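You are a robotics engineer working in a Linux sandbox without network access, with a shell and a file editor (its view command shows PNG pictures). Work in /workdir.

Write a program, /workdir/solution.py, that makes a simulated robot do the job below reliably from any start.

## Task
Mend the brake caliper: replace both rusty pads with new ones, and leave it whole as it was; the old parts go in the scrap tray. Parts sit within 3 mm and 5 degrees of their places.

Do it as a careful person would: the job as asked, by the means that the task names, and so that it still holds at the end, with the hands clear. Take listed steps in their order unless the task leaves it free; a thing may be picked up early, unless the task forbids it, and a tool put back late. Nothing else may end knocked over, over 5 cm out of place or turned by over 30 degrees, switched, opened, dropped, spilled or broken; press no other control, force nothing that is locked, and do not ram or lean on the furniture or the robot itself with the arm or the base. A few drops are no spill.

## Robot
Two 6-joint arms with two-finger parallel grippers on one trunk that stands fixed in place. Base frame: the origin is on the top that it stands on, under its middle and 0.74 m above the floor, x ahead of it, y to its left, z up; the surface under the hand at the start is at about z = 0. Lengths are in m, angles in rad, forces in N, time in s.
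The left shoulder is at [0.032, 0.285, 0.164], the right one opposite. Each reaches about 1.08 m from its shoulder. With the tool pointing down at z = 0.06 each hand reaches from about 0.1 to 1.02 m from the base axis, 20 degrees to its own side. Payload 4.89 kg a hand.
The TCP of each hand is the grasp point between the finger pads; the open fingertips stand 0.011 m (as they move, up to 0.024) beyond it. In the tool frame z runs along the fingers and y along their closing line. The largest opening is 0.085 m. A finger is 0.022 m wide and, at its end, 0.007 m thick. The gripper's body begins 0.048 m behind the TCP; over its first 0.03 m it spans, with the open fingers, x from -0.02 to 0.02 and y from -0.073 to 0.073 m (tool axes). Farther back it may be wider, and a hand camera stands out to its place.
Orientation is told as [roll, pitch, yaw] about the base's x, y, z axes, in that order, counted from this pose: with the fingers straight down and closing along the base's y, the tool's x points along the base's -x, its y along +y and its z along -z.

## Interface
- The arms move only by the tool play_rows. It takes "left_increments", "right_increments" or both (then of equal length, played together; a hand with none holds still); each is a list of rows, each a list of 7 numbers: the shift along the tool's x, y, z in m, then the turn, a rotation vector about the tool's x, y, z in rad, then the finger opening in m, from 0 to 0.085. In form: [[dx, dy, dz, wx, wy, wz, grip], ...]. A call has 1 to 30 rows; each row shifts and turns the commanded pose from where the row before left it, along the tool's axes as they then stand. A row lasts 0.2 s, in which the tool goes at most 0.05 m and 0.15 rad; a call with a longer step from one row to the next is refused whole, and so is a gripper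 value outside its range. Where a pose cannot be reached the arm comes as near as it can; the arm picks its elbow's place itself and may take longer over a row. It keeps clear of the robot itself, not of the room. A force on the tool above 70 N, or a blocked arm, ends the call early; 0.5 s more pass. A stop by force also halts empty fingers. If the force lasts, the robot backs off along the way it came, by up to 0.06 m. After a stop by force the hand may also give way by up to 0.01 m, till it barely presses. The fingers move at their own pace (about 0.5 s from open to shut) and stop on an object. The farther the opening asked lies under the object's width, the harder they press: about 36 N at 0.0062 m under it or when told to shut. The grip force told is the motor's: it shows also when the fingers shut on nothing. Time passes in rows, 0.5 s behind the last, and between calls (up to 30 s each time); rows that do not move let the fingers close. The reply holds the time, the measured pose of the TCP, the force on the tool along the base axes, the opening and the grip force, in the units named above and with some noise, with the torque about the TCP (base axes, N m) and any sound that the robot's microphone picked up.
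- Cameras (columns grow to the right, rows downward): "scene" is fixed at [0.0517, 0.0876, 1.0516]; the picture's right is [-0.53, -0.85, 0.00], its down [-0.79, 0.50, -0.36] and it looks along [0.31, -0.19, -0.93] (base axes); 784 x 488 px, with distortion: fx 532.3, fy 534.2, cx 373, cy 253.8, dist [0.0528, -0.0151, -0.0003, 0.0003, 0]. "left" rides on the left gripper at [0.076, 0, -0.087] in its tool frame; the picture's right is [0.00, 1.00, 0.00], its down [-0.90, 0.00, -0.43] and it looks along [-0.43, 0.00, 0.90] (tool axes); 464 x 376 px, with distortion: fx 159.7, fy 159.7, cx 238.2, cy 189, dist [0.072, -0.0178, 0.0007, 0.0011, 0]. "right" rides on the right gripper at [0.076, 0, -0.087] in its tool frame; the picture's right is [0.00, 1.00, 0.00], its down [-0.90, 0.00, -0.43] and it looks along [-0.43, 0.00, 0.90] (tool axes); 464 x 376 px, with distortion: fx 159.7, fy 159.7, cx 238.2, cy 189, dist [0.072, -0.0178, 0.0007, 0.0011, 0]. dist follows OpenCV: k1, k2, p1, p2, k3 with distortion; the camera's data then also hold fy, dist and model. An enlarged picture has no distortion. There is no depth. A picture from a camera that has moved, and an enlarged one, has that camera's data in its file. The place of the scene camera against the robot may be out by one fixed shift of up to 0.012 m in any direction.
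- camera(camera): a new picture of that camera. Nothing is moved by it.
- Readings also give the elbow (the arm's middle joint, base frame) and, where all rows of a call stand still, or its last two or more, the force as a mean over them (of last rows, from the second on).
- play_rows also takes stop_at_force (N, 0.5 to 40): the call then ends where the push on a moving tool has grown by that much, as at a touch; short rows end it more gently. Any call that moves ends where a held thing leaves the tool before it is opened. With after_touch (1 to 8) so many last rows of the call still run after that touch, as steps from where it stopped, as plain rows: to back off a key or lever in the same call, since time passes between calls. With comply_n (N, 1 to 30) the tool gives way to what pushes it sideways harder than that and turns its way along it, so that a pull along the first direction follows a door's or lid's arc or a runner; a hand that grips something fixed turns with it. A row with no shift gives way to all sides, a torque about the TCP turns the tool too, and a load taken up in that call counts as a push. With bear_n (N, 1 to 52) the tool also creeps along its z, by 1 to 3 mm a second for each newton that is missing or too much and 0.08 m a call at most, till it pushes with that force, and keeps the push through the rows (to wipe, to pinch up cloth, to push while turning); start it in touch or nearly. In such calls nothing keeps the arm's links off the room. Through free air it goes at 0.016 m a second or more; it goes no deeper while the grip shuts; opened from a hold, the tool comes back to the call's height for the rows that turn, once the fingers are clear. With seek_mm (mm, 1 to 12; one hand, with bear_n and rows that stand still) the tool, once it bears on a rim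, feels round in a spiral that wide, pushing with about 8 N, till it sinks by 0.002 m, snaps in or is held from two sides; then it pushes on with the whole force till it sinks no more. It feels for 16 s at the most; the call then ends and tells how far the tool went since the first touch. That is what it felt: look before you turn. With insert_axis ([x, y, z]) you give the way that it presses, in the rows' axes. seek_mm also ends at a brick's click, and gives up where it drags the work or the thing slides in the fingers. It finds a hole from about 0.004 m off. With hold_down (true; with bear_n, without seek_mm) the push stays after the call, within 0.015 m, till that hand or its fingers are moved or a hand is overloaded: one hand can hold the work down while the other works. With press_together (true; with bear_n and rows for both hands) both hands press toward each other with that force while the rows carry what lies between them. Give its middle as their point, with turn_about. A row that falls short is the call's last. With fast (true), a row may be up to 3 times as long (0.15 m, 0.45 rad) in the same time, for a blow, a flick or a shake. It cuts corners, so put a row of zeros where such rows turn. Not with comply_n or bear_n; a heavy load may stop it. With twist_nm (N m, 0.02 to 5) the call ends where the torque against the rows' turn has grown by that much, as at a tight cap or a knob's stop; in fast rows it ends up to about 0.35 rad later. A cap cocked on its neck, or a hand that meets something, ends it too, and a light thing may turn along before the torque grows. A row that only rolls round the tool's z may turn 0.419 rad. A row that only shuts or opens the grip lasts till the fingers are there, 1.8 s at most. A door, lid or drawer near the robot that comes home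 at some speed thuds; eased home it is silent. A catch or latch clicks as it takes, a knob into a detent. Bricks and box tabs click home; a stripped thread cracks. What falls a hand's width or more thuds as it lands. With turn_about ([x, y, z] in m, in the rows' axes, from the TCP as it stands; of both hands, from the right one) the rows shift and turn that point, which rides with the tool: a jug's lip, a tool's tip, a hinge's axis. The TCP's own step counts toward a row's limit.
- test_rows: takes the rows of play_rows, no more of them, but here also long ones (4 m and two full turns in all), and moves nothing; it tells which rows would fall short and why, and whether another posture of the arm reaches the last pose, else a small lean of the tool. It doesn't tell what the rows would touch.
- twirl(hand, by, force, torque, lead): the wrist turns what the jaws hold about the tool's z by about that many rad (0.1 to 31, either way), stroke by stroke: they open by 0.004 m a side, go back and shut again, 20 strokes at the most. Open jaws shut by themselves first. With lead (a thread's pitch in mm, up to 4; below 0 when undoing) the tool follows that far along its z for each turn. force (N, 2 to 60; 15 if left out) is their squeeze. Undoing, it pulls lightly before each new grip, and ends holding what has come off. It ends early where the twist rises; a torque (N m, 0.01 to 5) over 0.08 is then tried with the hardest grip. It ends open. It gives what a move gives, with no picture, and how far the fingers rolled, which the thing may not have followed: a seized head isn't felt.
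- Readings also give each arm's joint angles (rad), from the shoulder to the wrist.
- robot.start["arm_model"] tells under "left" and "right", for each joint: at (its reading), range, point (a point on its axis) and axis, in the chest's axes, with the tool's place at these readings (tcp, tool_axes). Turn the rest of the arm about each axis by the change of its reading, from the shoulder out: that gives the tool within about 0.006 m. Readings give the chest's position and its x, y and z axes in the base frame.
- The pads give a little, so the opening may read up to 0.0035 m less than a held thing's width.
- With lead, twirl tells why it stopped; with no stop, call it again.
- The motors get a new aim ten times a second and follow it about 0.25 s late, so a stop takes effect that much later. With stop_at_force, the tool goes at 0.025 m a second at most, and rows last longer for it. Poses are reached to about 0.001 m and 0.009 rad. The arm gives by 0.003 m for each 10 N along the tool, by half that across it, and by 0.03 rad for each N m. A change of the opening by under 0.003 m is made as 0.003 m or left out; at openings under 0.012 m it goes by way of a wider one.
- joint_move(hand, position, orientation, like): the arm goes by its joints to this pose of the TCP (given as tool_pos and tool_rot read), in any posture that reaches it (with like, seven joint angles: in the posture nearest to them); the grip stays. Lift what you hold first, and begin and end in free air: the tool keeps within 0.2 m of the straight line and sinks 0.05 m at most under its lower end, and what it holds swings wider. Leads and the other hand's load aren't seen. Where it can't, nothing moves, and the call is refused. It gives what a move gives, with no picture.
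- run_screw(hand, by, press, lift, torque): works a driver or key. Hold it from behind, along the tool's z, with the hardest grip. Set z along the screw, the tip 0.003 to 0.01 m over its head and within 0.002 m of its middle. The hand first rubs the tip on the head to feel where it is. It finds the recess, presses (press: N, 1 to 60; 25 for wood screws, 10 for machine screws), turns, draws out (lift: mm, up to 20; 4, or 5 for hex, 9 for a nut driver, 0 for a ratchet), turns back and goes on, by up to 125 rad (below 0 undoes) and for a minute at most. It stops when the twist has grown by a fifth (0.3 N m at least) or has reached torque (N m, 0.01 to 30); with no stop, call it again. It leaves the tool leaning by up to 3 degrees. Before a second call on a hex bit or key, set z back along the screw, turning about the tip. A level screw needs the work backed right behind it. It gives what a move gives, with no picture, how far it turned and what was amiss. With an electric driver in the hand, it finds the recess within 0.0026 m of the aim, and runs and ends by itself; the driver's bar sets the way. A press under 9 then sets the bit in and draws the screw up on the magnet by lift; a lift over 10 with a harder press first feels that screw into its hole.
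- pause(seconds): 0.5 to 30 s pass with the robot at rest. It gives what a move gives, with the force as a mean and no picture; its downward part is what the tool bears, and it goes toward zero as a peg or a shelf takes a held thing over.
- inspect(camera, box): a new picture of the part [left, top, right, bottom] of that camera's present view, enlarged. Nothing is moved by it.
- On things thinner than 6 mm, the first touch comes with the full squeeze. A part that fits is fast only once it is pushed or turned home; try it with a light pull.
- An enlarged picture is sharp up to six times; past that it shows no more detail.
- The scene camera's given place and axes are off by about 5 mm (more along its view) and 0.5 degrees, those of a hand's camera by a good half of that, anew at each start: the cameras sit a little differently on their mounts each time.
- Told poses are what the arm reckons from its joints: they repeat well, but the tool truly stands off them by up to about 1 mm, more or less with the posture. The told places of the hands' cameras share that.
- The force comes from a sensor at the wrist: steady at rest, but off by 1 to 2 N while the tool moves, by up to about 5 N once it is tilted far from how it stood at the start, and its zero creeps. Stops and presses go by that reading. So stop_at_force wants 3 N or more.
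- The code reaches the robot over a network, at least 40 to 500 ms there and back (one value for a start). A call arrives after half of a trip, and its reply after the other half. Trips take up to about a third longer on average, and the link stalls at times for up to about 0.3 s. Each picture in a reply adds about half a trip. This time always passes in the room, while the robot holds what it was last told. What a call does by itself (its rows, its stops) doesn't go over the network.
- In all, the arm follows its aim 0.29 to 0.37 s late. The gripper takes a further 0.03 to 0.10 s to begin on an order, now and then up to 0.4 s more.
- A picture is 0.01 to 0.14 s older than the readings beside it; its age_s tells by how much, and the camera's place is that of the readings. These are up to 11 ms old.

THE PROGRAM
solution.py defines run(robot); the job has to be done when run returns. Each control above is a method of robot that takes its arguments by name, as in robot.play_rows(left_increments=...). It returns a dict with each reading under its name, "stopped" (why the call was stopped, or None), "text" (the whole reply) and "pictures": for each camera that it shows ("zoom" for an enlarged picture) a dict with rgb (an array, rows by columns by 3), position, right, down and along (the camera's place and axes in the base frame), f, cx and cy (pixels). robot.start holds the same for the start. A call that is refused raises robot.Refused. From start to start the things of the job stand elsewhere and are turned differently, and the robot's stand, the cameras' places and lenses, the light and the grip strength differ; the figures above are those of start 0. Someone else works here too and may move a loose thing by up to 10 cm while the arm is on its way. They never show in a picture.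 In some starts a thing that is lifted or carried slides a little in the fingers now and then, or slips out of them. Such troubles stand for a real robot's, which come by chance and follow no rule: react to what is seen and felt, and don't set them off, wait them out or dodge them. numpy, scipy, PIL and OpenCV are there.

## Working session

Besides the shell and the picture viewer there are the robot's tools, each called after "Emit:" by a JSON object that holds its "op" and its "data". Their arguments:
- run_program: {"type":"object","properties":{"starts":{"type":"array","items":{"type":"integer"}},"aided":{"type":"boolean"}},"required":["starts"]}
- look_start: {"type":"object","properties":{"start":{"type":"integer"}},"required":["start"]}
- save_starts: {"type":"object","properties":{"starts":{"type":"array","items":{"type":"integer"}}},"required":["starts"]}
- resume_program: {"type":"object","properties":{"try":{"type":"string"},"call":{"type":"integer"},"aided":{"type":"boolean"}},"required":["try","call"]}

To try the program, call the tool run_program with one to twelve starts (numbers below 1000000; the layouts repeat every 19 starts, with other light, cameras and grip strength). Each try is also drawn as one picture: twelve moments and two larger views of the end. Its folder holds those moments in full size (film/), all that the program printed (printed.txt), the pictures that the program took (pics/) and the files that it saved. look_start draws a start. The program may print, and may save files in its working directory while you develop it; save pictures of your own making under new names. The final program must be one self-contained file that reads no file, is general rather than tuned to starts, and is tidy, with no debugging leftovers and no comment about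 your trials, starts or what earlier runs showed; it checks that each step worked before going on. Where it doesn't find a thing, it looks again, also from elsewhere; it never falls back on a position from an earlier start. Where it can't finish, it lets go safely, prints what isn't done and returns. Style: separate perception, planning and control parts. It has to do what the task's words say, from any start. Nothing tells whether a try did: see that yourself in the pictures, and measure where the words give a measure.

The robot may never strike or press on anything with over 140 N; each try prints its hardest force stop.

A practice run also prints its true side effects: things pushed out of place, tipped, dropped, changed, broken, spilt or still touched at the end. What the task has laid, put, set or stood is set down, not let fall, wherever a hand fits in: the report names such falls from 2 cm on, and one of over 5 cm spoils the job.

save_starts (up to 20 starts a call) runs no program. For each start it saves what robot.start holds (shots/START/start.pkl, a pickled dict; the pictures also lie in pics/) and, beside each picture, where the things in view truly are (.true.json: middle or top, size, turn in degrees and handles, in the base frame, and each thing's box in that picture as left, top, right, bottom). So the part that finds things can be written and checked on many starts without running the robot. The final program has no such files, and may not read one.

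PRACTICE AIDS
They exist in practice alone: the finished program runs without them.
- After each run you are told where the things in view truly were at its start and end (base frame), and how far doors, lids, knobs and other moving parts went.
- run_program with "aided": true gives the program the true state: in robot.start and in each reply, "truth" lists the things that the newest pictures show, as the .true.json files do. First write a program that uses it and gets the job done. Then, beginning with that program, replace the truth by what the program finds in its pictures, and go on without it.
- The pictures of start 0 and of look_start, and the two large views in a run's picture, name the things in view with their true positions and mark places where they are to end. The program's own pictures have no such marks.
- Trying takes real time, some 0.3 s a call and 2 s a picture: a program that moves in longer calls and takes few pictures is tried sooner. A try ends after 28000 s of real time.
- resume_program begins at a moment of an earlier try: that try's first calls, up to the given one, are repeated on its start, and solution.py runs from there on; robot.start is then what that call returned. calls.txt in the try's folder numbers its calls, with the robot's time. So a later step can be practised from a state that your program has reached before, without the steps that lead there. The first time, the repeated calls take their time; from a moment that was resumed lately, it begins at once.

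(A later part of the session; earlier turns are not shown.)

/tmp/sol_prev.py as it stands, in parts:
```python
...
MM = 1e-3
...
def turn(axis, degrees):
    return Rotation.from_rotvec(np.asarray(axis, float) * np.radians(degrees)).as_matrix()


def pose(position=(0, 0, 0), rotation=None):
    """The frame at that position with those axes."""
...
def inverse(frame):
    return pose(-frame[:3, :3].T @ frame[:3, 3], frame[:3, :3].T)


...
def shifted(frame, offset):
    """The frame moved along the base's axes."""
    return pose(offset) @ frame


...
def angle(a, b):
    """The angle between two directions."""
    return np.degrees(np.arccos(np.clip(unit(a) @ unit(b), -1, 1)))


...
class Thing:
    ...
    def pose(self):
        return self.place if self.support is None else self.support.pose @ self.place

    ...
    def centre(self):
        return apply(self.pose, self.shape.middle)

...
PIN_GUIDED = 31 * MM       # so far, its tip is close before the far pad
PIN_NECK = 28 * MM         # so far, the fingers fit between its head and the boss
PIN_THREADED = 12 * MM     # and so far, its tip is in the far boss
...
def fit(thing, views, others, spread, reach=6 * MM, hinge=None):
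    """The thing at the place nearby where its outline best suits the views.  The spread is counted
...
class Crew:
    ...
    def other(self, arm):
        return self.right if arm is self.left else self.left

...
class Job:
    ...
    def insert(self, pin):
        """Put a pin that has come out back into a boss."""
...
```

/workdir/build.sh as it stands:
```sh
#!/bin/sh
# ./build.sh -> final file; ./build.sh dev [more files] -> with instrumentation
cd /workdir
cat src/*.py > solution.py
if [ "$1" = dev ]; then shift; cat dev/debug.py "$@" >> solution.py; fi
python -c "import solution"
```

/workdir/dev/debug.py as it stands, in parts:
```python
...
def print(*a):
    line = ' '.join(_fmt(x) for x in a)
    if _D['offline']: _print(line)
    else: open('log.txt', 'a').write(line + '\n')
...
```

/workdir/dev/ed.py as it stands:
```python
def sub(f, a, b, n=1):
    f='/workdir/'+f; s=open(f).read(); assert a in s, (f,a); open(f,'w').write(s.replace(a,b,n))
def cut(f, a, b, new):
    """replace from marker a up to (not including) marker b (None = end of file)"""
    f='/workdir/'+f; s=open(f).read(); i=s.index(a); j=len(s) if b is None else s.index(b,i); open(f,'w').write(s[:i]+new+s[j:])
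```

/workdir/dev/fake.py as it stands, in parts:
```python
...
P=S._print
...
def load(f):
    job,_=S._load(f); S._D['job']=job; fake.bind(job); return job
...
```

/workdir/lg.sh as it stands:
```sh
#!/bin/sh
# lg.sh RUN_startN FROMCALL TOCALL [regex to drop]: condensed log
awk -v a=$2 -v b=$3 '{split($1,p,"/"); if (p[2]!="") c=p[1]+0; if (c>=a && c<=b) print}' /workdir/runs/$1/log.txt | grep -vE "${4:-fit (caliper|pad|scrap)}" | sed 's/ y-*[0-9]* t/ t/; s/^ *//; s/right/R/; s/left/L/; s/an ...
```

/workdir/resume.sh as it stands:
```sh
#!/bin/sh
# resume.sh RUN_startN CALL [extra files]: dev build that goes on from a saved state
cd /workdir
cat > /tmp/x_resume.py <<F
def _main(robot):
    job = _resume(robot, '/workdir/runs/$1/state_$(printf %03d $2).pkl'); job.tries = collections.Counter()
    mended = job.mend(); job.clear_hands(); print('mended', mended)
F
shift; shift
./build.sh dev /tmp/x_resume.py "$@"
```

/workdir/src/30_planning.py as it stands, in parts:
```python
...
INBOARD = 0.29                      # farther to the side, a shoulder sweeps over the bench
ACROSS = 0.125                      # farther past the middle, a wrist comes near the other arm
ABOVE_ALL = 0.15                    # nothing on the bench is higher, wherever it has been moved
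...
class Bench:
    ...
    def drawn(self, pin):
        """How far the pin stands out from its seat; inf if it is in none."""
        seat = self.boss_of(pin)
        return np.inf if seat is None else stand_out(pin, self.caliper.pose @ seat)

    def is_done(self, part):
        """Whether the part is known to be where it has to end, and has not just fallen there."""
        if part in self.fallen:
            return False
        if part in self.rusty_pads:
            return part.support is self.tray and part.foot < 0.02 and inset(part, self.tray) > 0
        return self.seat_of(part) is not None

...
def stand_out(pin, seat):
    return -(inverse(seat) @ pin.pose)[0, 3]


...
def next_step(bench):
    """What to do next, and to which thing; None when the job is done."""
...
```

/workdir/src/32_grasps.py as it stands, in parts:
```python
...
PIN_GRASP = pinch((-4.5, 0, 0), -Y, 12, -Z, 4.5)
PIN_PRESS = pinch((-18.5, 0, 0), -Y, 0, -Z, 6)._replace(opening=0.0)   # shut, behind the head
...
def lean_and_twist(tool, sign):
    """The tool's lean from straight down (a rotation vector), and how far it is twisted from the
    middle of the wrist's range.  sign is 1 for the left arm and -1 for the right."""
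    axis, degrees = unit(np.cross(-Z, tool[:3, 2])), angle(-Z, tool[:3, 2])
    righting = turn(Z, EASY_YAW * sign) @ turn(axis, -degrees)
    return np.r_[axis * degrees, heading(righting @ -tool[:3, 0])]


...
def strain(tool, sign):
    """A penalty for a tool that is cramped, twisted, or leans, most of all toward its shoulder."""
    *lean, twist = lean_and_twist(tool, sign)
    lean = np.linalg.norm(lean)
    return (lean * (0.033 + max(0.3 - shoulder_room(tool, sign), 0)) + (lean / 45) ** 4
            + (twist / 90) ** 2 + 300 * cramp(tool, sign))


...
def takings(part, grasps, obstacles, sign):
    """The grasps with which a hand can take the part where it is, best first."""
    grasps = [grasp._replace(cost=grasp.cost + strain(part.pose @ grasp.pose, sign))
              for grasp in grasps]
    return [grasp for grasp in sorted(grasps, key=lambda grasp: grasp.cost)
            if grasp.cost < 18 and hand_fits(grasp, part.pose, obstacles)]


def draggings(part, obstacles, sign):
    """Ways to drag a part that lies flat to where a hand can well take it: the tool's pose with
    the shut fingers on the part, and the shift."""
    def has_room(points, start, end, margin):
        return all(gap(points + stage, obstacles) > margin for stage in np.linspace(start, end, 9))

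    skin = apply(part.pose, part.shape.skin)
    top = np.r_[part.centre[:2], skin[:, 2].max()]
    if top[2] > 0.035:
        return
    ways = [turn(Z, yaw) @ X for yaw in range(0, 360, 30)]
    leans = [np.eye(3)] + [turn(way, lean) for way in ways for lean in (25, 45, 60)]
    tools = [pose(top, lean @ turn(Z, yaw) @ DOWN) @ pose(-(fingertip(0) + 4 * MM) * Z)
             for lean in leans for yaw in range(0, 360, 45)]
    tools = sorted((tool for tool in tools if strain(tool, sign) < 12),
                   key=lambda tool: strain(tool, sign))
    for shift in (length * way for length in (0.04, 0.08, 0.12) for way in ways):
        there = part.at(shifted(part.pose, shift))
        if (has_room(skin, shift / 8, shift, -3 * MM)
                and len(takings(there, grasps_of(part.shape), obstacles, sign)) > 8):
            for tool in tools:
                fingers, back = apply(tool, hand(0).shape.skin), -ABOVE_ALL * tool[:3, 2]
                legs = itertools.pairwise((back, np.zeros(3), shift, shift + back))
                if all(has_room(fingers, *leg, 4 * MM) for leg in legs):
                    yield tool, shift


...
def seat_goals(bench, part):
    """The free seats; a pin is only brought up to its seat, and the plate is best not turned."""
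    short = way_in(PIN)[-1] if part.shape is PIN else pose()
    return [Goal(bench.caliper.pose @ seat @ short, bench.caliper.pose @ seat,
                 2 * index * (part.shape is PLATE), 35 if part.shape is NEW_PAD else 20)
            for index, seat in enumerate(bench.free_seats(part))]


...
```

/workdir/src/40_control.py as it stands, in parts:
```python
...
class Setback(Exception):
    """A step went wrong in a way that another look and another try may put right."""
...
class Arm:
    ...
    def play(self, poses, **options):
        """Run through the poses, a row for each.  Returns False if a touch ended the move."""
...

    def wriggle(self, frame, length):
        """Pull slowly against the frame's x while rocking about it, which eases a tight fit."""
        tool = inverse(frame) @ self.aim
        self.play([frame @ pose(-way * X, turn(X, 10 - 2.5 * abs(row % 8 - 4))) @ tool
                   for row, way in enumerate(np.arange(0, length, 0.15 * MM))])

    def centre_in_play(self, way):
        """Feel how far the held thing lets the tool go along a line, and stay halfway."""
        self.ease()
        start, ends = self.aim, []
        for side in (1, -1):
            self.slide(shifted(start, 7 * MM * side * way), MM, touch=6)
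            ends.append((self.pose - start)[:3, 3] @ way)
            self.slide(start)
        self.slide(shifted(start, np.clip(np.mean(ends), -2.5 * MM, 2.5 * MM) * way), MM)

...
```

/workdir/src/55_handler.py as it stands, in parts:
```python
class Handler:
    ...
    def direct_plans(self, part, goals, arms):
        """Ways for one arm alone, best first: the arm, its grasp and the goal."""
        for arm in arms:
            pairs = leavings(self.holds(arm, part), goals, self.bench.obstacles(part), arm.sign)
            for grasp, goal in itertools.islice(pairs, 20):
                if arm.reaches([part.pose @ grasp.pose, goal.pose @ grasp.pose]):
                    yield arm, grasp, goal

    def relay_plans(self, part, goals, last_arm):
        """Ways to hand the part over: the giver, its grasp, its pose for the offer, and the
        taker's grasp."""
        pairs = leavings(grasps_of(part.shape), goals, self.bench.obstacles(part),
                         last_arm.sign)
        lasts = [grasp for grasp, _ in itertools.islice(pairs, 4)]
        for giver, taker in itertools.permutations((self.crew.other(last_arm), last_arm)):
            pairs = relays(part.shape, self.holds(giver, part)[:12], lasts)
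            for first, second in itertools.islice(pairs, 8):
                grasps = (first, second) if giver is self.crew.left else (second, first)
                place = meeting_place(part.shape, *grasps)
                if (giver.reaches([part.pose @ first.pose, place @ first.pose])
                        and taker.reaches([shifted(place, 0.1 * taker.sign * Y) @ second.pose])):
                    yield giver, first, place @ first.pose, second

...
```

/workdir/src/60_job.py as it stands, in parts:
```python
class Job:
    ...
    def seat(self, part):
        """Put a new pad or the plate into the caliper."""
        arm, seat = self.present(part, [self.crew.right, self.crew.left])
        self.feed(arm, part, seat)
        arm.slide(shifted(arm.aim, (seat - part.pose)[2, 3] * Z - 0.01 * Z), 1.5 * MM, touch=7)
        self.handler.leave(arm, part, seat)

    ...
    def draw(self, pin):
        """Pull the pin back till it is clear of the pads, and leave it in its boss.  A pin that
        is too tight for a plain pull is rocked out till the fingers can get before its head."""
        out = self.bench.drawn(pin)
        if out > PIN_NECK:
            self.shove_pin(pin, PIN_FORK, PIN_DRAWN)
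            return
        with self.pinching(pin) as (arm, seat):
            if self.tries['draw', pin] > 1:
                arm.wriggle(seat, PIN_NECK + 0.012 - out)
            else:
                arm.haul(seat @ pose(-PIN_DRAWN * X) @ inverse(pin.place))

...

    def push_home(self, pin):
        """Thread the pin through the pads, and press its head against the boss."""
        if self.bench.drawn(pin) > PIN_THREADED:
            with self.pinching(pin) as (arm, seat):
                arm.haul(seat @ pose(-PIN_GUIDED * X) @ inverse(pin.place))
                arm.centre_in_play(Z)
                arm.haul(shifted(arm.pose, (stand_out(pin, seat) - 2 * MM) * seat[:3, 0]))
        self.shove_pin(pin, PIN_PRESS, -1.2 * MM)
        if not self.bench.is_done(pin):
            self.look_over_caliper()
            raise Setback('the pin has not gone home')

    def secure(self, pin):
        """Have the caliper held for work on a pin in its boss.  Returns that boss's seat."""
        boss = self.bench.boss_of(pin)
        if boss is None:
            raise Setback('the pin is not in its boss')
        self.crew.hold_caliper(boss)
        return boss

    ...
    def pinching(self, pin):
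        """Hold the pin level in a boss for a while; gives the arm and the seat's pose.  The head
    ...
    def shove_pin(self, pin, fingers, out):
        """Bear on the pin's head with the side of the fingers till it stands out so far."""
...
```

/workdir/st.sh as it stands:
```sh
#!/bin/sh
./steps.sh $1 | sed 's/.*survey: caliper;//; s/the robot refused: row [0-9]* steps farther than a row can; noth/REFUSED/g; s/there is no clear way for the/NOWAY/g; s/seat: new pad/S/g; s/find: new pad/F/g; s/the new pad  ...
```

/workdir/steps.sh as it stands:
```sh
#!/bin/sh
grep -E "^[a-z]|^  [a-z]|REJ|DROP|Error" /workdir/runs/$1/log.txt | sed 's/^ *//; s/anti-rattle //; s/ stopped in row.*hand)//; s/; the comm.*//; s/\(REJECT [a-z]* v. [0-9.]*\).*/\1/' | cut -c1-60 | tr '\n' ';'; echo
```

Emit:
{"op": "run_program", "data": {"starts": [600,603,602], "aided": true}}

```text
start 600: the program ran to its end; ended at 1009 s after 470 calls; force stops 0; side effects: none; picture: runs/044_start600/film.png
truly, at the start (base frame, m): new blue pad middle [0.348, -0.238, 0.054], turned -62.0 degrees; new blue pad middle [0.296, -0.265, 0.054], turned 118.0 degrees; anti-rattle plate middle [0.33, -0.01, 0.123], turned -90.0 degrees; retaining pin middle [0.324, 0.016, 0.119], turned -90.0 degrees; retaining pin middle [0.324, -0.036, 0.119], turned -90.0 degrees; rusty pad middle [0.353, -0.01, 0.096], turned -90.0 degrees; rusty pad middle [0.307, -0.01, 0.096], turned 90.0 degrees; scrap tray inside top [0.315, 0.245, 0.004], turned -90.0 degrees; leaflet middle [0.583, -0.031, 0.133], turned -91.0 degrees; firing order chart middle [0.911, -0.01, 0.133], turned 90.0 degrees; four-piston caliper middle [0.33, -0.01, 0.065], turned -90.0 degrees; scrap tray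 middle [0.315, 0.245, 0.014], turned -90.0 degrees; pad stand middle [0.322, -0.252, 0.017], turned -62.0 degrees
truly, at the end (base frame, m): new blue pad middle [0.349, -0.009, 0.096], turned -90.0 degrees; new blue pad middle [0.313, -0.01, 0.096], turned 90.0 degrees; anti-rattle plate middle [0.331, -0.009, 0.123], turned -90.0 degrees; retaining pin middle [0.325, 0.016, 0.12], turned -90.0 degrees; retaining pin middle [0.325, -0.036, 0.12], turned -90.0 degrees; rusty pad middle [0.346, 0.284, 0.012], turned -2.0 degrees; rusty pad middle [0.285, 0.22, 0.008], turned 180.0 degrees; scrap tray inside top [0.315, 0.245, 0.004], turned -90.0 degrees; leaflet middle [0.583, -0.031, 0.133], turned -91.0 degrees
there is no clear way for the right arm | dropped | the anti-rattle plate is not where it was expected | The caliper is mended.

start 603: the program ran to its end; ended at 1143 s after 481 calls; force stops 0; side effects: none; picture: runs/044_start603/film.png
truly, at the start (base frame, m): new blue pad middle [0.381, -0.176, 0.054], turned -85.0 degrees; new blue pad middle [0.323, -0.181, 0.054], turned 95.0 degrees; anti-rattle plate middle [0.38, 0.04, 0.123], turned -90.0 degrees; retaining pin middle [0.374, 0.066, 0.119], turned -90.0 degrees; retaining pin middle [0.374, 0.014, 0.119], turned -90.0 degrees; rusty pad middle [0.403, 0.04, 0.096], turned -90.0 degrees; rusty pad middle [0.357, 0.04, 0.096], turned 90.0 degrees; scrap tray inside top [0.365, 0.295, 0.004], turned -90.0 degrees; leaflet middle [0.614, -0.029, 0.133], turned -80.0 degrees; pad stand middle [0.352, -0.178, 0.017], turned -85.0 degrees; scrap tray middle [0.365, 0.295, 0.014], turned -90.0 degrees; four-piston caliper middle [0.38, 0.04, 0.065], turned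 -90.0 degrees
truly, at the end (base frame, m): new blue pad middle [0.399, 0.04, 0.096], turned -90.0 degrees; new blue pad middle [0.364, 0.041, 0.096], turned 90.0 degrees; anti-rattle plate middle [0.381, 0.041, 0.123], turned -90.0 degrees; retaining pin middle [0.375, 0.066, 0.12], turned -90.0 degrees; retaining pin middle [0.375, 0.014, 0.12], turned -90.0 degrees; rusty pad middle [0.335, 0.263, 0.011], turned 0.0 degrees; rusty pad middle [0.366, 0.336, 0.008], turned 180.0 degrees; scrap tray inside top [0.365, 0.295, 0.004], turned -90.0 degrees; leaflet middle [0.614, -0.029, 0.133], turned -80.0 degrees; scrap tray middle [0.365, 0.295, 0.014], turned -90.0 degrees
the right arm did not get where it was sent | dropped | no hand could take the new pad to its place | the left arm stopped in row 5 (left hand): the arm was block | The caliper is mended.

start 602: the program ran to its end; ended at 1451 s after 655 calls; force stops 0; side effects: none; picture: runs/044_start602/film.png
truly, at the start (base frame, m): new blue pad middle [0.308, -0.295, 0.054], turned -113.0 degrees; new blue pad middle [0.254, -0.272, 0.054], turned 67.0 degrees; anti-rattle plate middle [0.33, -0.06, 0.123], turned -90.0 degrees; retaining pin middle [0.324, -0.034, 0.119], turned -90.0 degrees; retaining pin middle [0.324, -0.086, 0.119], turned -90.0 degrees; rusty pad middle [0.353, -0.06, 0.096], turned -90.0 degrees; rusty pad middle [0.307, -0.06, 0.096], turned 90.0 degrees; scrap tray inside top [0.315, 0.195, 0.004], turned -90.0 degrees; leaflet middle [0.556, -0.068, 0.133], turned -87.0 degrees; four-piston caliper middle [0.33, -0.06, 0.065], turned -90.0 degrees; scrap tray middle [0.315, 0.195, 0.014], turned -90.0 degrees
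truly, at the end (base frame, m): new blue pad middle [0.36, -0.061, 0.096], turned -87.0 degrees; new blue pad middle [0.324, -0.062, 0.096], turned 93.0 degrees; anti-rattle plate middle [0.341, -0.061, 0.123], turned -87.0 degrees; retaining pin middle [0.334, -0.035, 0.12], turned -87.0 degrees; retaining pin middle [0.337, -0.088, 0.12], turned -87.0 degrees; rusty pad middle [0.286, 0.227, 0.008], turned 0.0 degrees; rusty pad middle [0.347, 0.162, 0.008], turned -180.0 degrees; scrap tray inside top [0.315, 0.195, 0.004], turned -90.0 degrees; leaflet middle [0.556, -0.068, 0.133], turned -87.0 degrees
the right arm did not get where it was sent | the right hand met something on its way down | the new pad has shifted in the fingers | the pin has not gone home | the pin has not gone home | The caliper is mended.
```

```bash
cd /workdir && ./st.sh 044_start603; n=$(grep "DROP" runs/044_start603/log.txt | head -1 | cut -d/ -f1); ./lg.sh 044_start603 $n $((n+45)) 'fit (caliper|pad|scrap)|via|test' | head -14; grep -B2 -A3 "STOP" runs/044_start603/log.txt | cut -c1-150; echo; awk '/^push home/{p=1} p' runs/044_start602/log.txt | grep -E "haul|^push|^  the|fit (cal|pin)|touch L" | sed 's/^ *[0-9]*\/[0-9]*s //; s/ err.*//' | cut -c1-110 | head -42
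```

```text
draw: pin;draw: pin;lay aside: plate;scrap: rusty pad;scrap: rusty pad;S;the right arm did not get where it was sent;S;S;DROP penned;dropped;F;S;no hand could take the new pad to its place;F;S;the left arm: the arm was blocked (forearm on something outs;S;seat: plate;push home: pin;push home: pin;review: caliper;
222/550s DROP penned
dropped
find: new pad
234/579s fit new v3 0.96/0.95 [-209.5 -411.4 13.6] [-68.7 67 69.1] err [0.6 0 1.5] t90
seat: new pad
248/610s touch R [183.5 -315.8 42.4] F [1.2 0 1.2]
no hand could take the new pad to its place
find: new pad
259/633s fit new v3 0.96/0.96 [-169.3 -411.3 13.2] [-68.3 67.4 69.5] err [-0.2 0.2 1.1] t90
seat: new pad
265/657s STOP the arm was blocked (forearm on somethin L [278.4 -272.7 171.5] F [0.6 1.1 0.7]
the L arm stopped in row 5 (left hand): the arm was blocked (forearm on something outside); the commanded pose is now the mea
seat: new pad
  259/633s fit new v3 0.96/0.96 [-169.3 -411.3 13.2] [-68.3 67.4 69.5] err [-0.2 0.2 1.1] y-180 t90
seat: new pad
  265/657s STOP the arm was blocked (forearm on somethin left [278.4 -272.7 171.5] F [0.6 1.1 0.7]
  the left arm stopped in row 5 (left hand): the arm was blocked (forearm on something outside); the commanded pose is now the measured one
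seat: new pad
  274/682s fit new v2 0.96/0.95 [-169 -411.1 13.2] [-68.4 67.4 69.6] err [-0.1 0.3 1.2] y-180 t90

push home: pin
fit caliper v2 0.89/0.87 [330.8 -60 0] [0 0 0.1]
fit pin v2 0.79/0.81 [-126.6 -25.5 112.6] [0 -4.4 -0.3]
haul [-0.2 0.1 0.7] w5.9 [-86.3 -26.1 137.6] [-0.1 0.9 180] F [-13.3 0.5 -0.4]
haul [4.9 1 0.3] w5.9 [-62.2 -26.8 135.5] [-0.4 1.5 180.2] F [5.2 -2.3 -1.9]
fit caliper v2 0.83/0.83 [334.9 -60.1 0] [0 0 0.8]
fit pin v2 0.77/0.87 [-122.4 -25.3 118.2] [0 -0.5 -0.5]
haul [73.8 1.3 0.3] w0.0 [-142.1 -26.2 136.3] [0.2 0.8 181] F [0.1 -0.3 -0.4]
fit caliper v2 0.85/0.81 [336.2 -61.1 0] [0 0 1.7]
fit pin v2 0.83/0.77 [-123.1 -24.2 111.1] [0 -5.2 -1.2]
fit caliper v1 0.92/0.95 [335.9 -61.2 0] [0 0 1.4]
fit caliper v1 0.93/0.96 [335.9 -61.2 0] [0 0 1.4]
fit caliper v1 0.92/0.94 [336 -61.2 0] [0 0 1.4]
fit pin v2 0.88/0.93 [-123.4 -25.6 111.2] [0 -5.6 -0.3]
fit caliper v1 0.92/0.96 [336 -61.2 0] [0 0 1.4]
fit pin v2 0.84/0.90 [-126.3 28.5 104] [-0.1 -9.8 -1.6]
fit caliper v1 0.93/0.96 [335.9 -61.2 0] [0 0 1.4]
fit caliper v1 0.93/0.97 [335.9 -61.2 0] [0 0 1.4]
  the pin has not gone home
push home: pin
fit caliper v2 0.87/0.82 [335.9 -60.9 0] [0 0 1.7]
fit pin v2 0.81/0.78 [-123 -24.4 111.3] [0 -5.3 -1]
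haul [-1.1 0.1 -0.1] w5.9 [-85.5 -26.1 138.4] [0.1 0.8 181.6] F [-5.2 1.7 -3.7]
haul [0.3 0 -0.4] w5.7 [-57.8 -26 137.6] [0.1 0.7 181.7] F [-15.2 -2 -0.2]
fit caliper v2 0.84/0.80 [336.6 -60.9 0] [0 0 1.5]
fit pin v2 0.83/0.84 [-117.5 -26.6 119] [0 -0.1 0.5]
fit caliper v2 0.89/0.84 [336.5 -60.8 0] [0 0 1.8]
fit pin v2 0.79/0.76 [-122.1 -24.5 111.9] [0 -4.7 -0.9]
fit caliper v1 0.91/0.93 [336.4 -60.8 0] [0 0 1.5]
fit caliper v1 0.91/0.93 [336.4 -60.9 0] [0 0 1.5]
fit caliper v1 0.92/0.93 [336.4 -60.7 0] [0 0 1.5]
fit pin v2 0.86/0.89 [-122.4 -25.9 112.1] [0 -5 -0.1]
fit caliper v1 0.93/0.99 [336.5 -60.8 0] [0 0 1.4]
fit pin v2 0.83/0.87 [-126.1 28.4 103.9] [-0.1 -10.3 -1.6]
fit caliper v1 0.92/0.93 [336.4 -60.9 0] [0 0 1.5]
fit caliper v1 0.92/0.94 [336.4 -60.8 0] [0 0 1.5]
  the pin has not gone home
push home: pin
fit caliper v2 0.88/0.82 [336.4 -61.1 0] [0 0 1.7]
fit pin v2 0.80/0.81 [-121 -24.8 113.6] [0 -3.5 -0.8]
haul [0.2 0.2 -0.4] w5.7 [-86.7 -26.2 138.7] [0.3 0.7 181.9] F [-14.1 0.8 -0.5]
haul [0.3 0 -0.3] w5.7 [-57.8 -25.7 137.6] [-0.1 0.7 181.8] F [-15.5 -0.7 -0.6]
```

```bash
cd /workdir && grep -E "haul|^push|^draw|R jaws 0>1[12]|R jaws 0>[5-9]|jaws 8>|fit pin" runs/044_start602/log.txt | sed 's/^ *//; s/ err.*//; s/fit pin v2 [0-9./]* /pin /' | cut -c1-100 | awk 'NR<=16 || NR>=38' | head -48; grep -A12 "^push home" runs/044_start602/log.txt | grep "right jaws 0" | cut -c1-100; ./lg.sh 044_start603 274 282 | head -3; ls runs/044_start602/state_* | sed 's/.*state_//; s/.pkl//' | tr '\n' ' '
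```

```text
draw: pin
44/114s pin [-51 -26.1 118.8] [0 -0.5 0.3]
54/136s haul [0.2 -0.2 -0.1] w11.9 [-131.7 -25.8 138.4] [0 -0.9 179.6] F [14.9 0.2 0.1]
61/147s pin [-117.5 -25.3 119.1] [0 0.1 -0.5]
draw: pin
64/156s right jaws 8>6.7 0N [-95.2 -25.5 136.1] [0.2 -0.3 180.2] F [0.6 0.1 0.3]
68/162s haul [0.4 -0.2 -0.4] w7.3 [-108.9 -25.8 136.2] [0.2 -1.1 180.1] F [13.8 0 -0.2]
74/172s pin [-125.9 -25.6 119.5] [0 0.3 -0.2]
draw: pin
89/210s pin [-50.7 25.9 119.2] [0 0 0.3]
99/232s haul [0 -0.4 -0.2] w11.9 [-131.5 26.4 138.5] [-0.2 -0.6 179.9] F [13.3 -0.6 -0.2]
107/245s pin [-126.1 26.3 119] [0 0 -0.2]
push home: pin
323/799s pin [-126.6 -25.5 112.6] [0 -4.4 -0.3]
333/821s haul [-0.2 0.1 0.7] w5.9 [-86.3 -26.1 137.6] [-0.1 0.9 180] F [-13.3 0.5 -0.4]
344/841s haul [4.9 1 0.3] w5.9 [-62.2 -26.8 135.5] [-0.4 1.5 180.2] F [5.2 -2.3 -1.9]
509/1147s pin [-126.1 28.5 103.7] [-0.1 -10.5 -1.7]
push home: pin
527/1195s pin [-108.1 -24 115.8] [0 -2.6 -1.5]
536/1214s haul [-0.6 -0.2 -0.2] w5.7 [-85.9 -25.9 138.5] [0 0.9 183.1] F [-13.7 -0.8 -0.5]
547/1234s haul [0.2 0.2 0.7] w5.7 [-57.6 -26.1 137.1] [-0.2 1.1 183.1] F [-15.8 -2.4 -1.9]
556/1248s pin [-109.6 -26 113.7] [0 -4.5 0.1]
564/1267s haul [0.6 -0.1 -0.2] w0.0 [-68.9 -25.8 136.8] [0.1 1.1 182.6] F [-22.1 -0.9 4.2]
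570/1276s pin [-50 -26.1 119.7] [0 2.8 0.2]
push home: pin
586/1316s pin [-125.7 29.1 105.5] [-0.1 -9.3 -2]
597/1340s haul [-0.4 -0.4 0.4] w11.6 [-86.1 26.3 137.9] [0 0.6 182.9] F [-13.9 -1.4 -0.8]
608/1359s haul [0 -0.4 -0.7] w11.6 [-57.3 26.3 137.6] [0 0.7 183] F [-14.6 -1.1 -0.2]
615/1370s pin [-63.9 25.9 118.3] [0 -1.7 0.4]
623/1388s haul [0.7 -0.2 0.3] w0.0 [-69 26.2 136.3] [0 0.7 183.1] F [-18.9 1.2 0.2]
629/1397s pin [-50 25.9 119.6] [0 2.9 0.3]
647/1432s pin [-50.5 -26.2 119.1] [0 0.5 1.1]
649/1432s pin [-50.8 26.1 118.8] [0 -1 -0.2]
  330/814s right jaws 0>11.9 29N [-132.6 -25.8 131.9] [0.1 -4.2 179.8] F [0.5 -0.6 0.1]
  356/864s right jaws 0>0.0 24N [-144.9 -25 136.1] [0 0 180.8] F [-0.2 -0.3 -0.2]
  400/948s right jaws 0>11.9 29N [-129 -24.1 130.6] [-0.1 -4.9 180.3] F [0.3 -0.4 -0.1]
  464/1071s right jaws 0>11.6 28N [-127.4 -25.1 132.7] [0.5 -3.2 181.3] F [0.4 -0.5 0.4]
  488/1118s right jaws 0>0.0 23N [-141.3 -26.4 134.2] [0.3 -0.1 181.8] F [0.4 -0.1 0.6]
  533/1208s right jaws 0>11.6 29N [-113.6 -23.4 135.1] [-0.2 -2.3 181.4] F [0.6 -1.1 0.5]
  559/1257s right jaws 0>0.0 23N [-132 -26 130.9] [-0.1 0 182.5] F [0.5 -0.7 0]
  566/1271s right jaws 0>0.0 23N [-72.4 -26.1 136.9] [0.1 0.8 182.6] F [0.7 -0.3 -0.2]
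  593/1330s right jaws 0>11.6 29N [-134 29.5 123.7] [0.3 -9.6 180.5] F [0.6 -0.1 -0.1]
  618/1379s right jaws 0>0.0 21N [-86.6 25.5 135.6] [0 -0.3 183] F [0.4 -0.2 0.2]
274/682s fit new v2 0.96/0.95 [-169 -411.1 13.2] [-68.4 67.4 69.6] err [-0.1 0.3 1.2] t90
281/695s R jaws 0>78.1 21N [-139.5 -372.2 21.6] [1.7 29.5 0.5] F [1.6 0.8 0.3]
000 004 007 010 031 061 074 107 132 161 186 201 220 238 244 248 252 261 278 309 380 444 513 514 515 570 629 653 654 655 
```

```bash
cd /workdir && cat > /tmp/t3.py <<'E'
import sys,glob; sys.path.insert(0,'dev')
from fake import *
job=load('runs/044_start603/state_259.pkl'); a,t=next_step(job.bench)
for arm,g,goal in list(job.handler.direct_plans(t,seat_goals(job.bench,t),[job.crew.right,job.crew.left]))[:4]: P('direct',arm.side,round(g.cost,1),lean_and_twist(t.pose@g.pose,arm.sign).round())
for arm,g,o,s in list(itertools.islice(job.handler.relay_plans(t,seat_goals(job.bench,t),job.crew.right),1)): P('relay',arm.side,round(g.cost,1),lean_and_twist(t.pose@g.pose,arm.sign).round())
E
./build.sh dev; python /tmp/t3.py; cat runs/03[4-8]*/log.txt runs/04[0-4]*/log.txt | grep -E "jaws 0>[1-9]" | python -c "
import sys,re,numpy as np,collections
c=collections.Counter()
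for l in sys.stdin:
    g=re.findall(r'\[([^\]]*)\]',l); p=np.array(g[0].split(),float); q=np.array(g[1].split(),float)
    if p[2]<150: c[int(np.hypot(*q[:2])//10*10)]+=1
print(sorted(c.items()))"; cat dev/x_weak.py
```

```text
relay left 15.0 [-58.  -0.   0. 144.]
[(0, 507), (10, 24), (20, 5), (30, 24)]
@_wrap(Handler, 'grip')
def _(old, s, arm, part, grasp):
    old(s, arm, part, grasp)
    if part.shape is PIN:
        arm.opening = 0.02; arm.play([arm.aim] * 3)
        arm.opening = 0.0078; arm.play([arm.aim] * 6); _p('weak', arm.readings['right_grip_force'])
@_wrap(Arm, 'play')
def _(old, s, *a, **k):
    r = old(s, *a, **k)
    if s.gripping and s.opening == 0.0078 and s.width < 0.0085: s.gripping = False; raise Setback('weak lost')
    return r
```

```bash
cd /workdir && PYTHONPATH=dev:$PYTHONPATH python - <<'E'
from ed import *
sub('src/32_grasps.py', "for lean in (25, 45, 60)]", "for lean in (25, 45)]")
sub('src/32_grasps.py', '''    grasps = [grasp._replace(cost=grasp.cost + strain(part.pose @ grasp.pose, sign))
              for grasp in grasps]
''', '''    grasps = [grasp._replace(cost=grasp.cost + strain(part.pose @ grasp.pose, sign))
              for grasp in grasps if angle((part.pose @ grasp.pose)[:3, 2], -Z) < MOST_LEAN]
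''')
sub('src/30_planning.py', "ACROSS = 0.125 ", "MOST_LEAN = 50                      # if a low hand leans more, its forearm may meet the things\nACROSS = 0.125 ")
sub('src/55_handler.py', '''        for giver, taker in itertools.permutations((self.crew.other(last_arm), last_arm)):
''', '''        arms = sorted((self.crew.other(last_arm), last_arm),
                      key=lambda arm: -arm.sign * part.centre[1] > ACROSS)
        for giver, taker in itertools.permutations(arms):
''')
cut('src/40_control.py', "    def wriggle(self", "    def centre_in_play", '''    def wriggle(self, frame, goal):
        """Go slowly along the frame's x as far as the goal, rocking about it to ease a tight fit."""
        tool, length = inverse(frame) @ self.aim, (goal - self.aim)[:3, 3] @ frame[:3, 0]
        rocks = int(abs(length) / (1.2 * MM)) + 1
        self.play([frame @ pose(way * X, turn(X, 10 - 2.5 * abs(row % 8 - 4))) @ tool
                   for row, way in enumerate(np.linspace(0, length, 8 * rocks + 1))])

''')
sub('src/60_job.py', '''        out = self.bench.drawn(pin)
        if out > PIN_NECK:''', '''        if self.bench.drawn(pin) > PIN_NECK:''')
sub('src/60_job.py', "arm.wriggle(seat, PIN_NECK + 0.012 - out)", "arm.wriggle(seat, seat @ pose(-(PIN_NECK + 0.012) * X) @ inverse(pin.place))")
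cut('src/60_job.py', "    def push_home(self", "        if not self.bench.is_done(pin):", '''    def push_home(self, pin):
        """Thread the pin through the pads, and press its head against the boss.  If a plain push
        hasn't done it, the pin is rocked in."""
        rocking = self.tries['push home', pin] % 2 == 0
        if self.bench.drawn(pin) > PIN_THREADED:
            self.thread(pin, rocking)
        if rocking or self.bench.drawn(pin) < PIN_GUIDED:
            self.shove_pin(pin, PIN_PRESS, -1.2 * MM)
''')
sub('src/60_job.py', "    def secure(self, pin):", '''    def thread(self, pin, rocking):
        """Lead the pin by its head through the near pad, centre it, and lead it on."""
        with self.pinching(pin) as (arm, seat):
            advance = functools.partial(arm.wriggle, seat) if rocking else arm.haul
            advance(seat @ pose(-PIN_GUIDED * X) @ inverse(pin.place))
            if arm.width < PIN_GRASP.width - 3 * MM:
                raise Setback('the fingers have slid off the head of the pin')
            arm.centre_in_play(Z)
            rest = stand_out(pin, seat) - (8 if rocking else 2) * MM
            advance(shifted(arm.pose, rest * seat[:3, 0]))

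    def secure(self, pin):''')
E
awk 'length>100{print FILENAME": "FNR}' src/*.py; ./resume.sh 044_start602 309
```

```text
src/40_control.py: 156
```

Emit:
{"op": "resume_program", "data": {"try": "044_start602", "call": 309, "aided": true}}

```text
start 602: the program ran to its end; ended at 1242 s after 198 calls; force stops 0; side effects: none; picture: runs/045_start602/film.png
truly, at the start (base frame, m): new blue pad middle [0.308, -0.295, 0.054], turned -113.0 degrees; new blue pad middle [0.254, -0.272, 0.054], turned 67.0 degrees; anti-rattle plate middle [0.33, -0.06, 0.123], turned -90.0 degrees; retaining pin middle [0.324, -0.034, 0.119], turned -90.0 degrees; retaining pin middle [0.324, -0.086, 0.119], turned -90.0 degrees; rusty pad middle [0.353, -0.06, 0.096], turned -90.0 degrees; rusty pad middle [0.307, -0.06, 0.096], turned 90.0 degrees; scrap tray inside top [0.315, 0.195, 0.004], turned -90.0 degrees; leaflet middle [0.556, -0.068, 0.133], turned -87.0 degrees; four-piston caliper middle [0.33, -0.06, 0.065], turned -90.0 degrees; scrap tray middle [0.315, 0.195, 0.014], turned -90.0 degrees
truly, at the end (base frame, m): new blue pad middle [0.352, -0.061, 0.096], turned -90.0 degrees; new blue pad middle [0.316, -0.06, 0.096], turned 90.0 degrees; anti-rattle plate middle [0.333, -0.06, 0.123], turned -90.0 degrees; retaining pin middle [0.328, -0.034, 0.12], turned -89.0 degrees; retaining pin middle [0.327, -0.086, 0.119], turned -90.0 degrees; rusty pad middle [0.286, 0.227, 0.008], turned 0.0 degrees; rusty pad middle [0.347, 0.162, 0.008], turned -180.0 degrees; scrap tray inside top [0.315, 0.195, 0.004], turned -90.0 degrees; leaflet middle [0.556, -0.068, 0.133], turned -87.0 degrees
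the fingers have slid off the head of the pin | the pin has not gone home | mended True
```

```bash
cd /workdir && awk 'length>100 {print FILENAME": "FNR": "length}' src/*.py; wc -l src/*.py; cat build.sh; ls runs | tail -20; sed -n 140,185p src/40_control.py
```

```text
src/40_control.py: 156: 101
   205 src/10_geometry.py
   103 src/15_shapes.py
   267 src/20_vision.py
   156 src/25_search.py
   164 src/30_planning.py
   246 src/32_grasps.py
    60 src/34_ways.py
   204 src/40_control.py
    99 src/45_crew.py
   226 src/50_lookout.py
   170 src/55_handler.py
   230 src/60_job.py
  2130 total
#!/bin/sh
# ./build.sh -> final file; ./build.sh dev [more files] -> with instrumentation
cd /workdir
cat src/*.py > solution.py
if [ "$1" = dev ]; then shift; cat dev/debug.py "$@" >> solution.py; fi
python -c "import solution"
039_start607
039_start608
039_start609
040_start608
041_start600
041_start602
041_start603
041_start605
041_start608
041_start609
042_start603
043_start600
043_start602
043_start603
043_start605
043_start609
044_start600
044_start602
044_start603
045_start602
                self.settle(shifted(trial, (short + 3 * MM) * out))
            if self.slide(trial, 1.5 * MM, touch=5):
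                return True
        return False

    def haul(self, goal):
        """Bring the tool to the goal against a steady drag, under which the arm gives.  It stops
        where the drag grows so much that the held caliper would be dragged along."""
        for stroke, most in [(0.012, 28)] + 3 * [(0.1, 25)]:
            lack = (goal - self.pose)[:3, 3]
            way, length = unit(lack), min(np.linalg.norm(lack), stroke)
            touch = float(np.clip(most + self.force @ way, 6, 30))
            if length < 0.9 * MM or not self.slide(shifted(self.aim, length * way), touch=touch):
                return

    def wriggle(self, frame, goal):
        """Go slowly along the frame's x as far as the goal, rocking about it to ease a tight fit."""
        tool, length = inverse(frame) @ self.aim, (goal - self.aim)[:3, 3] @ frame[:3, 0]
        rocks = int(abs(length) / (1.2 * MM)) + 1
        self.play([frame @ pose(way * X, turn(X, 10 - 2.5 * abs(row % 8 - 4))) @ tool
                   for row, way in enumerate(np.linspace(0, length, 8 * rocks + 1))])

    def centre_in_play(self, way):
        """Feel how far the held thing lets the tool go along a line, and stay halfway."""
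        self.ease()
        start, ends = self.aim, []
        for side in (1, -1):
            self.slide(shifted(start, 7 * MM * side * way), MM, touch=6)
            ends.append((self.pose - start)[:3, 3] @ way)
            self.slide(start)
        self.slide(shifted(start, np.clip(np.mean(ends), -2.5 * MM, 2.5 * MM) * way), MM)

    def set_opening(self, opening):
        self.opening, self.gripping = opening, False
        self.play([self.aim] * 3)
        self.gripping = opening == 0 and self.width > EMPTY

    def ease(self, force=(0, 0, 0)):
        """Give way, while in contact, till the tool feels that force and no other."""
        for _ in range(4):
            excess = self.force - force
            if np.linalg.norm(excess) < 2.5:
                return
            self.slide(shifted(self.aim, excess * 0.18 * MM), 2 * MM)

    def hold_down(self, force):
```

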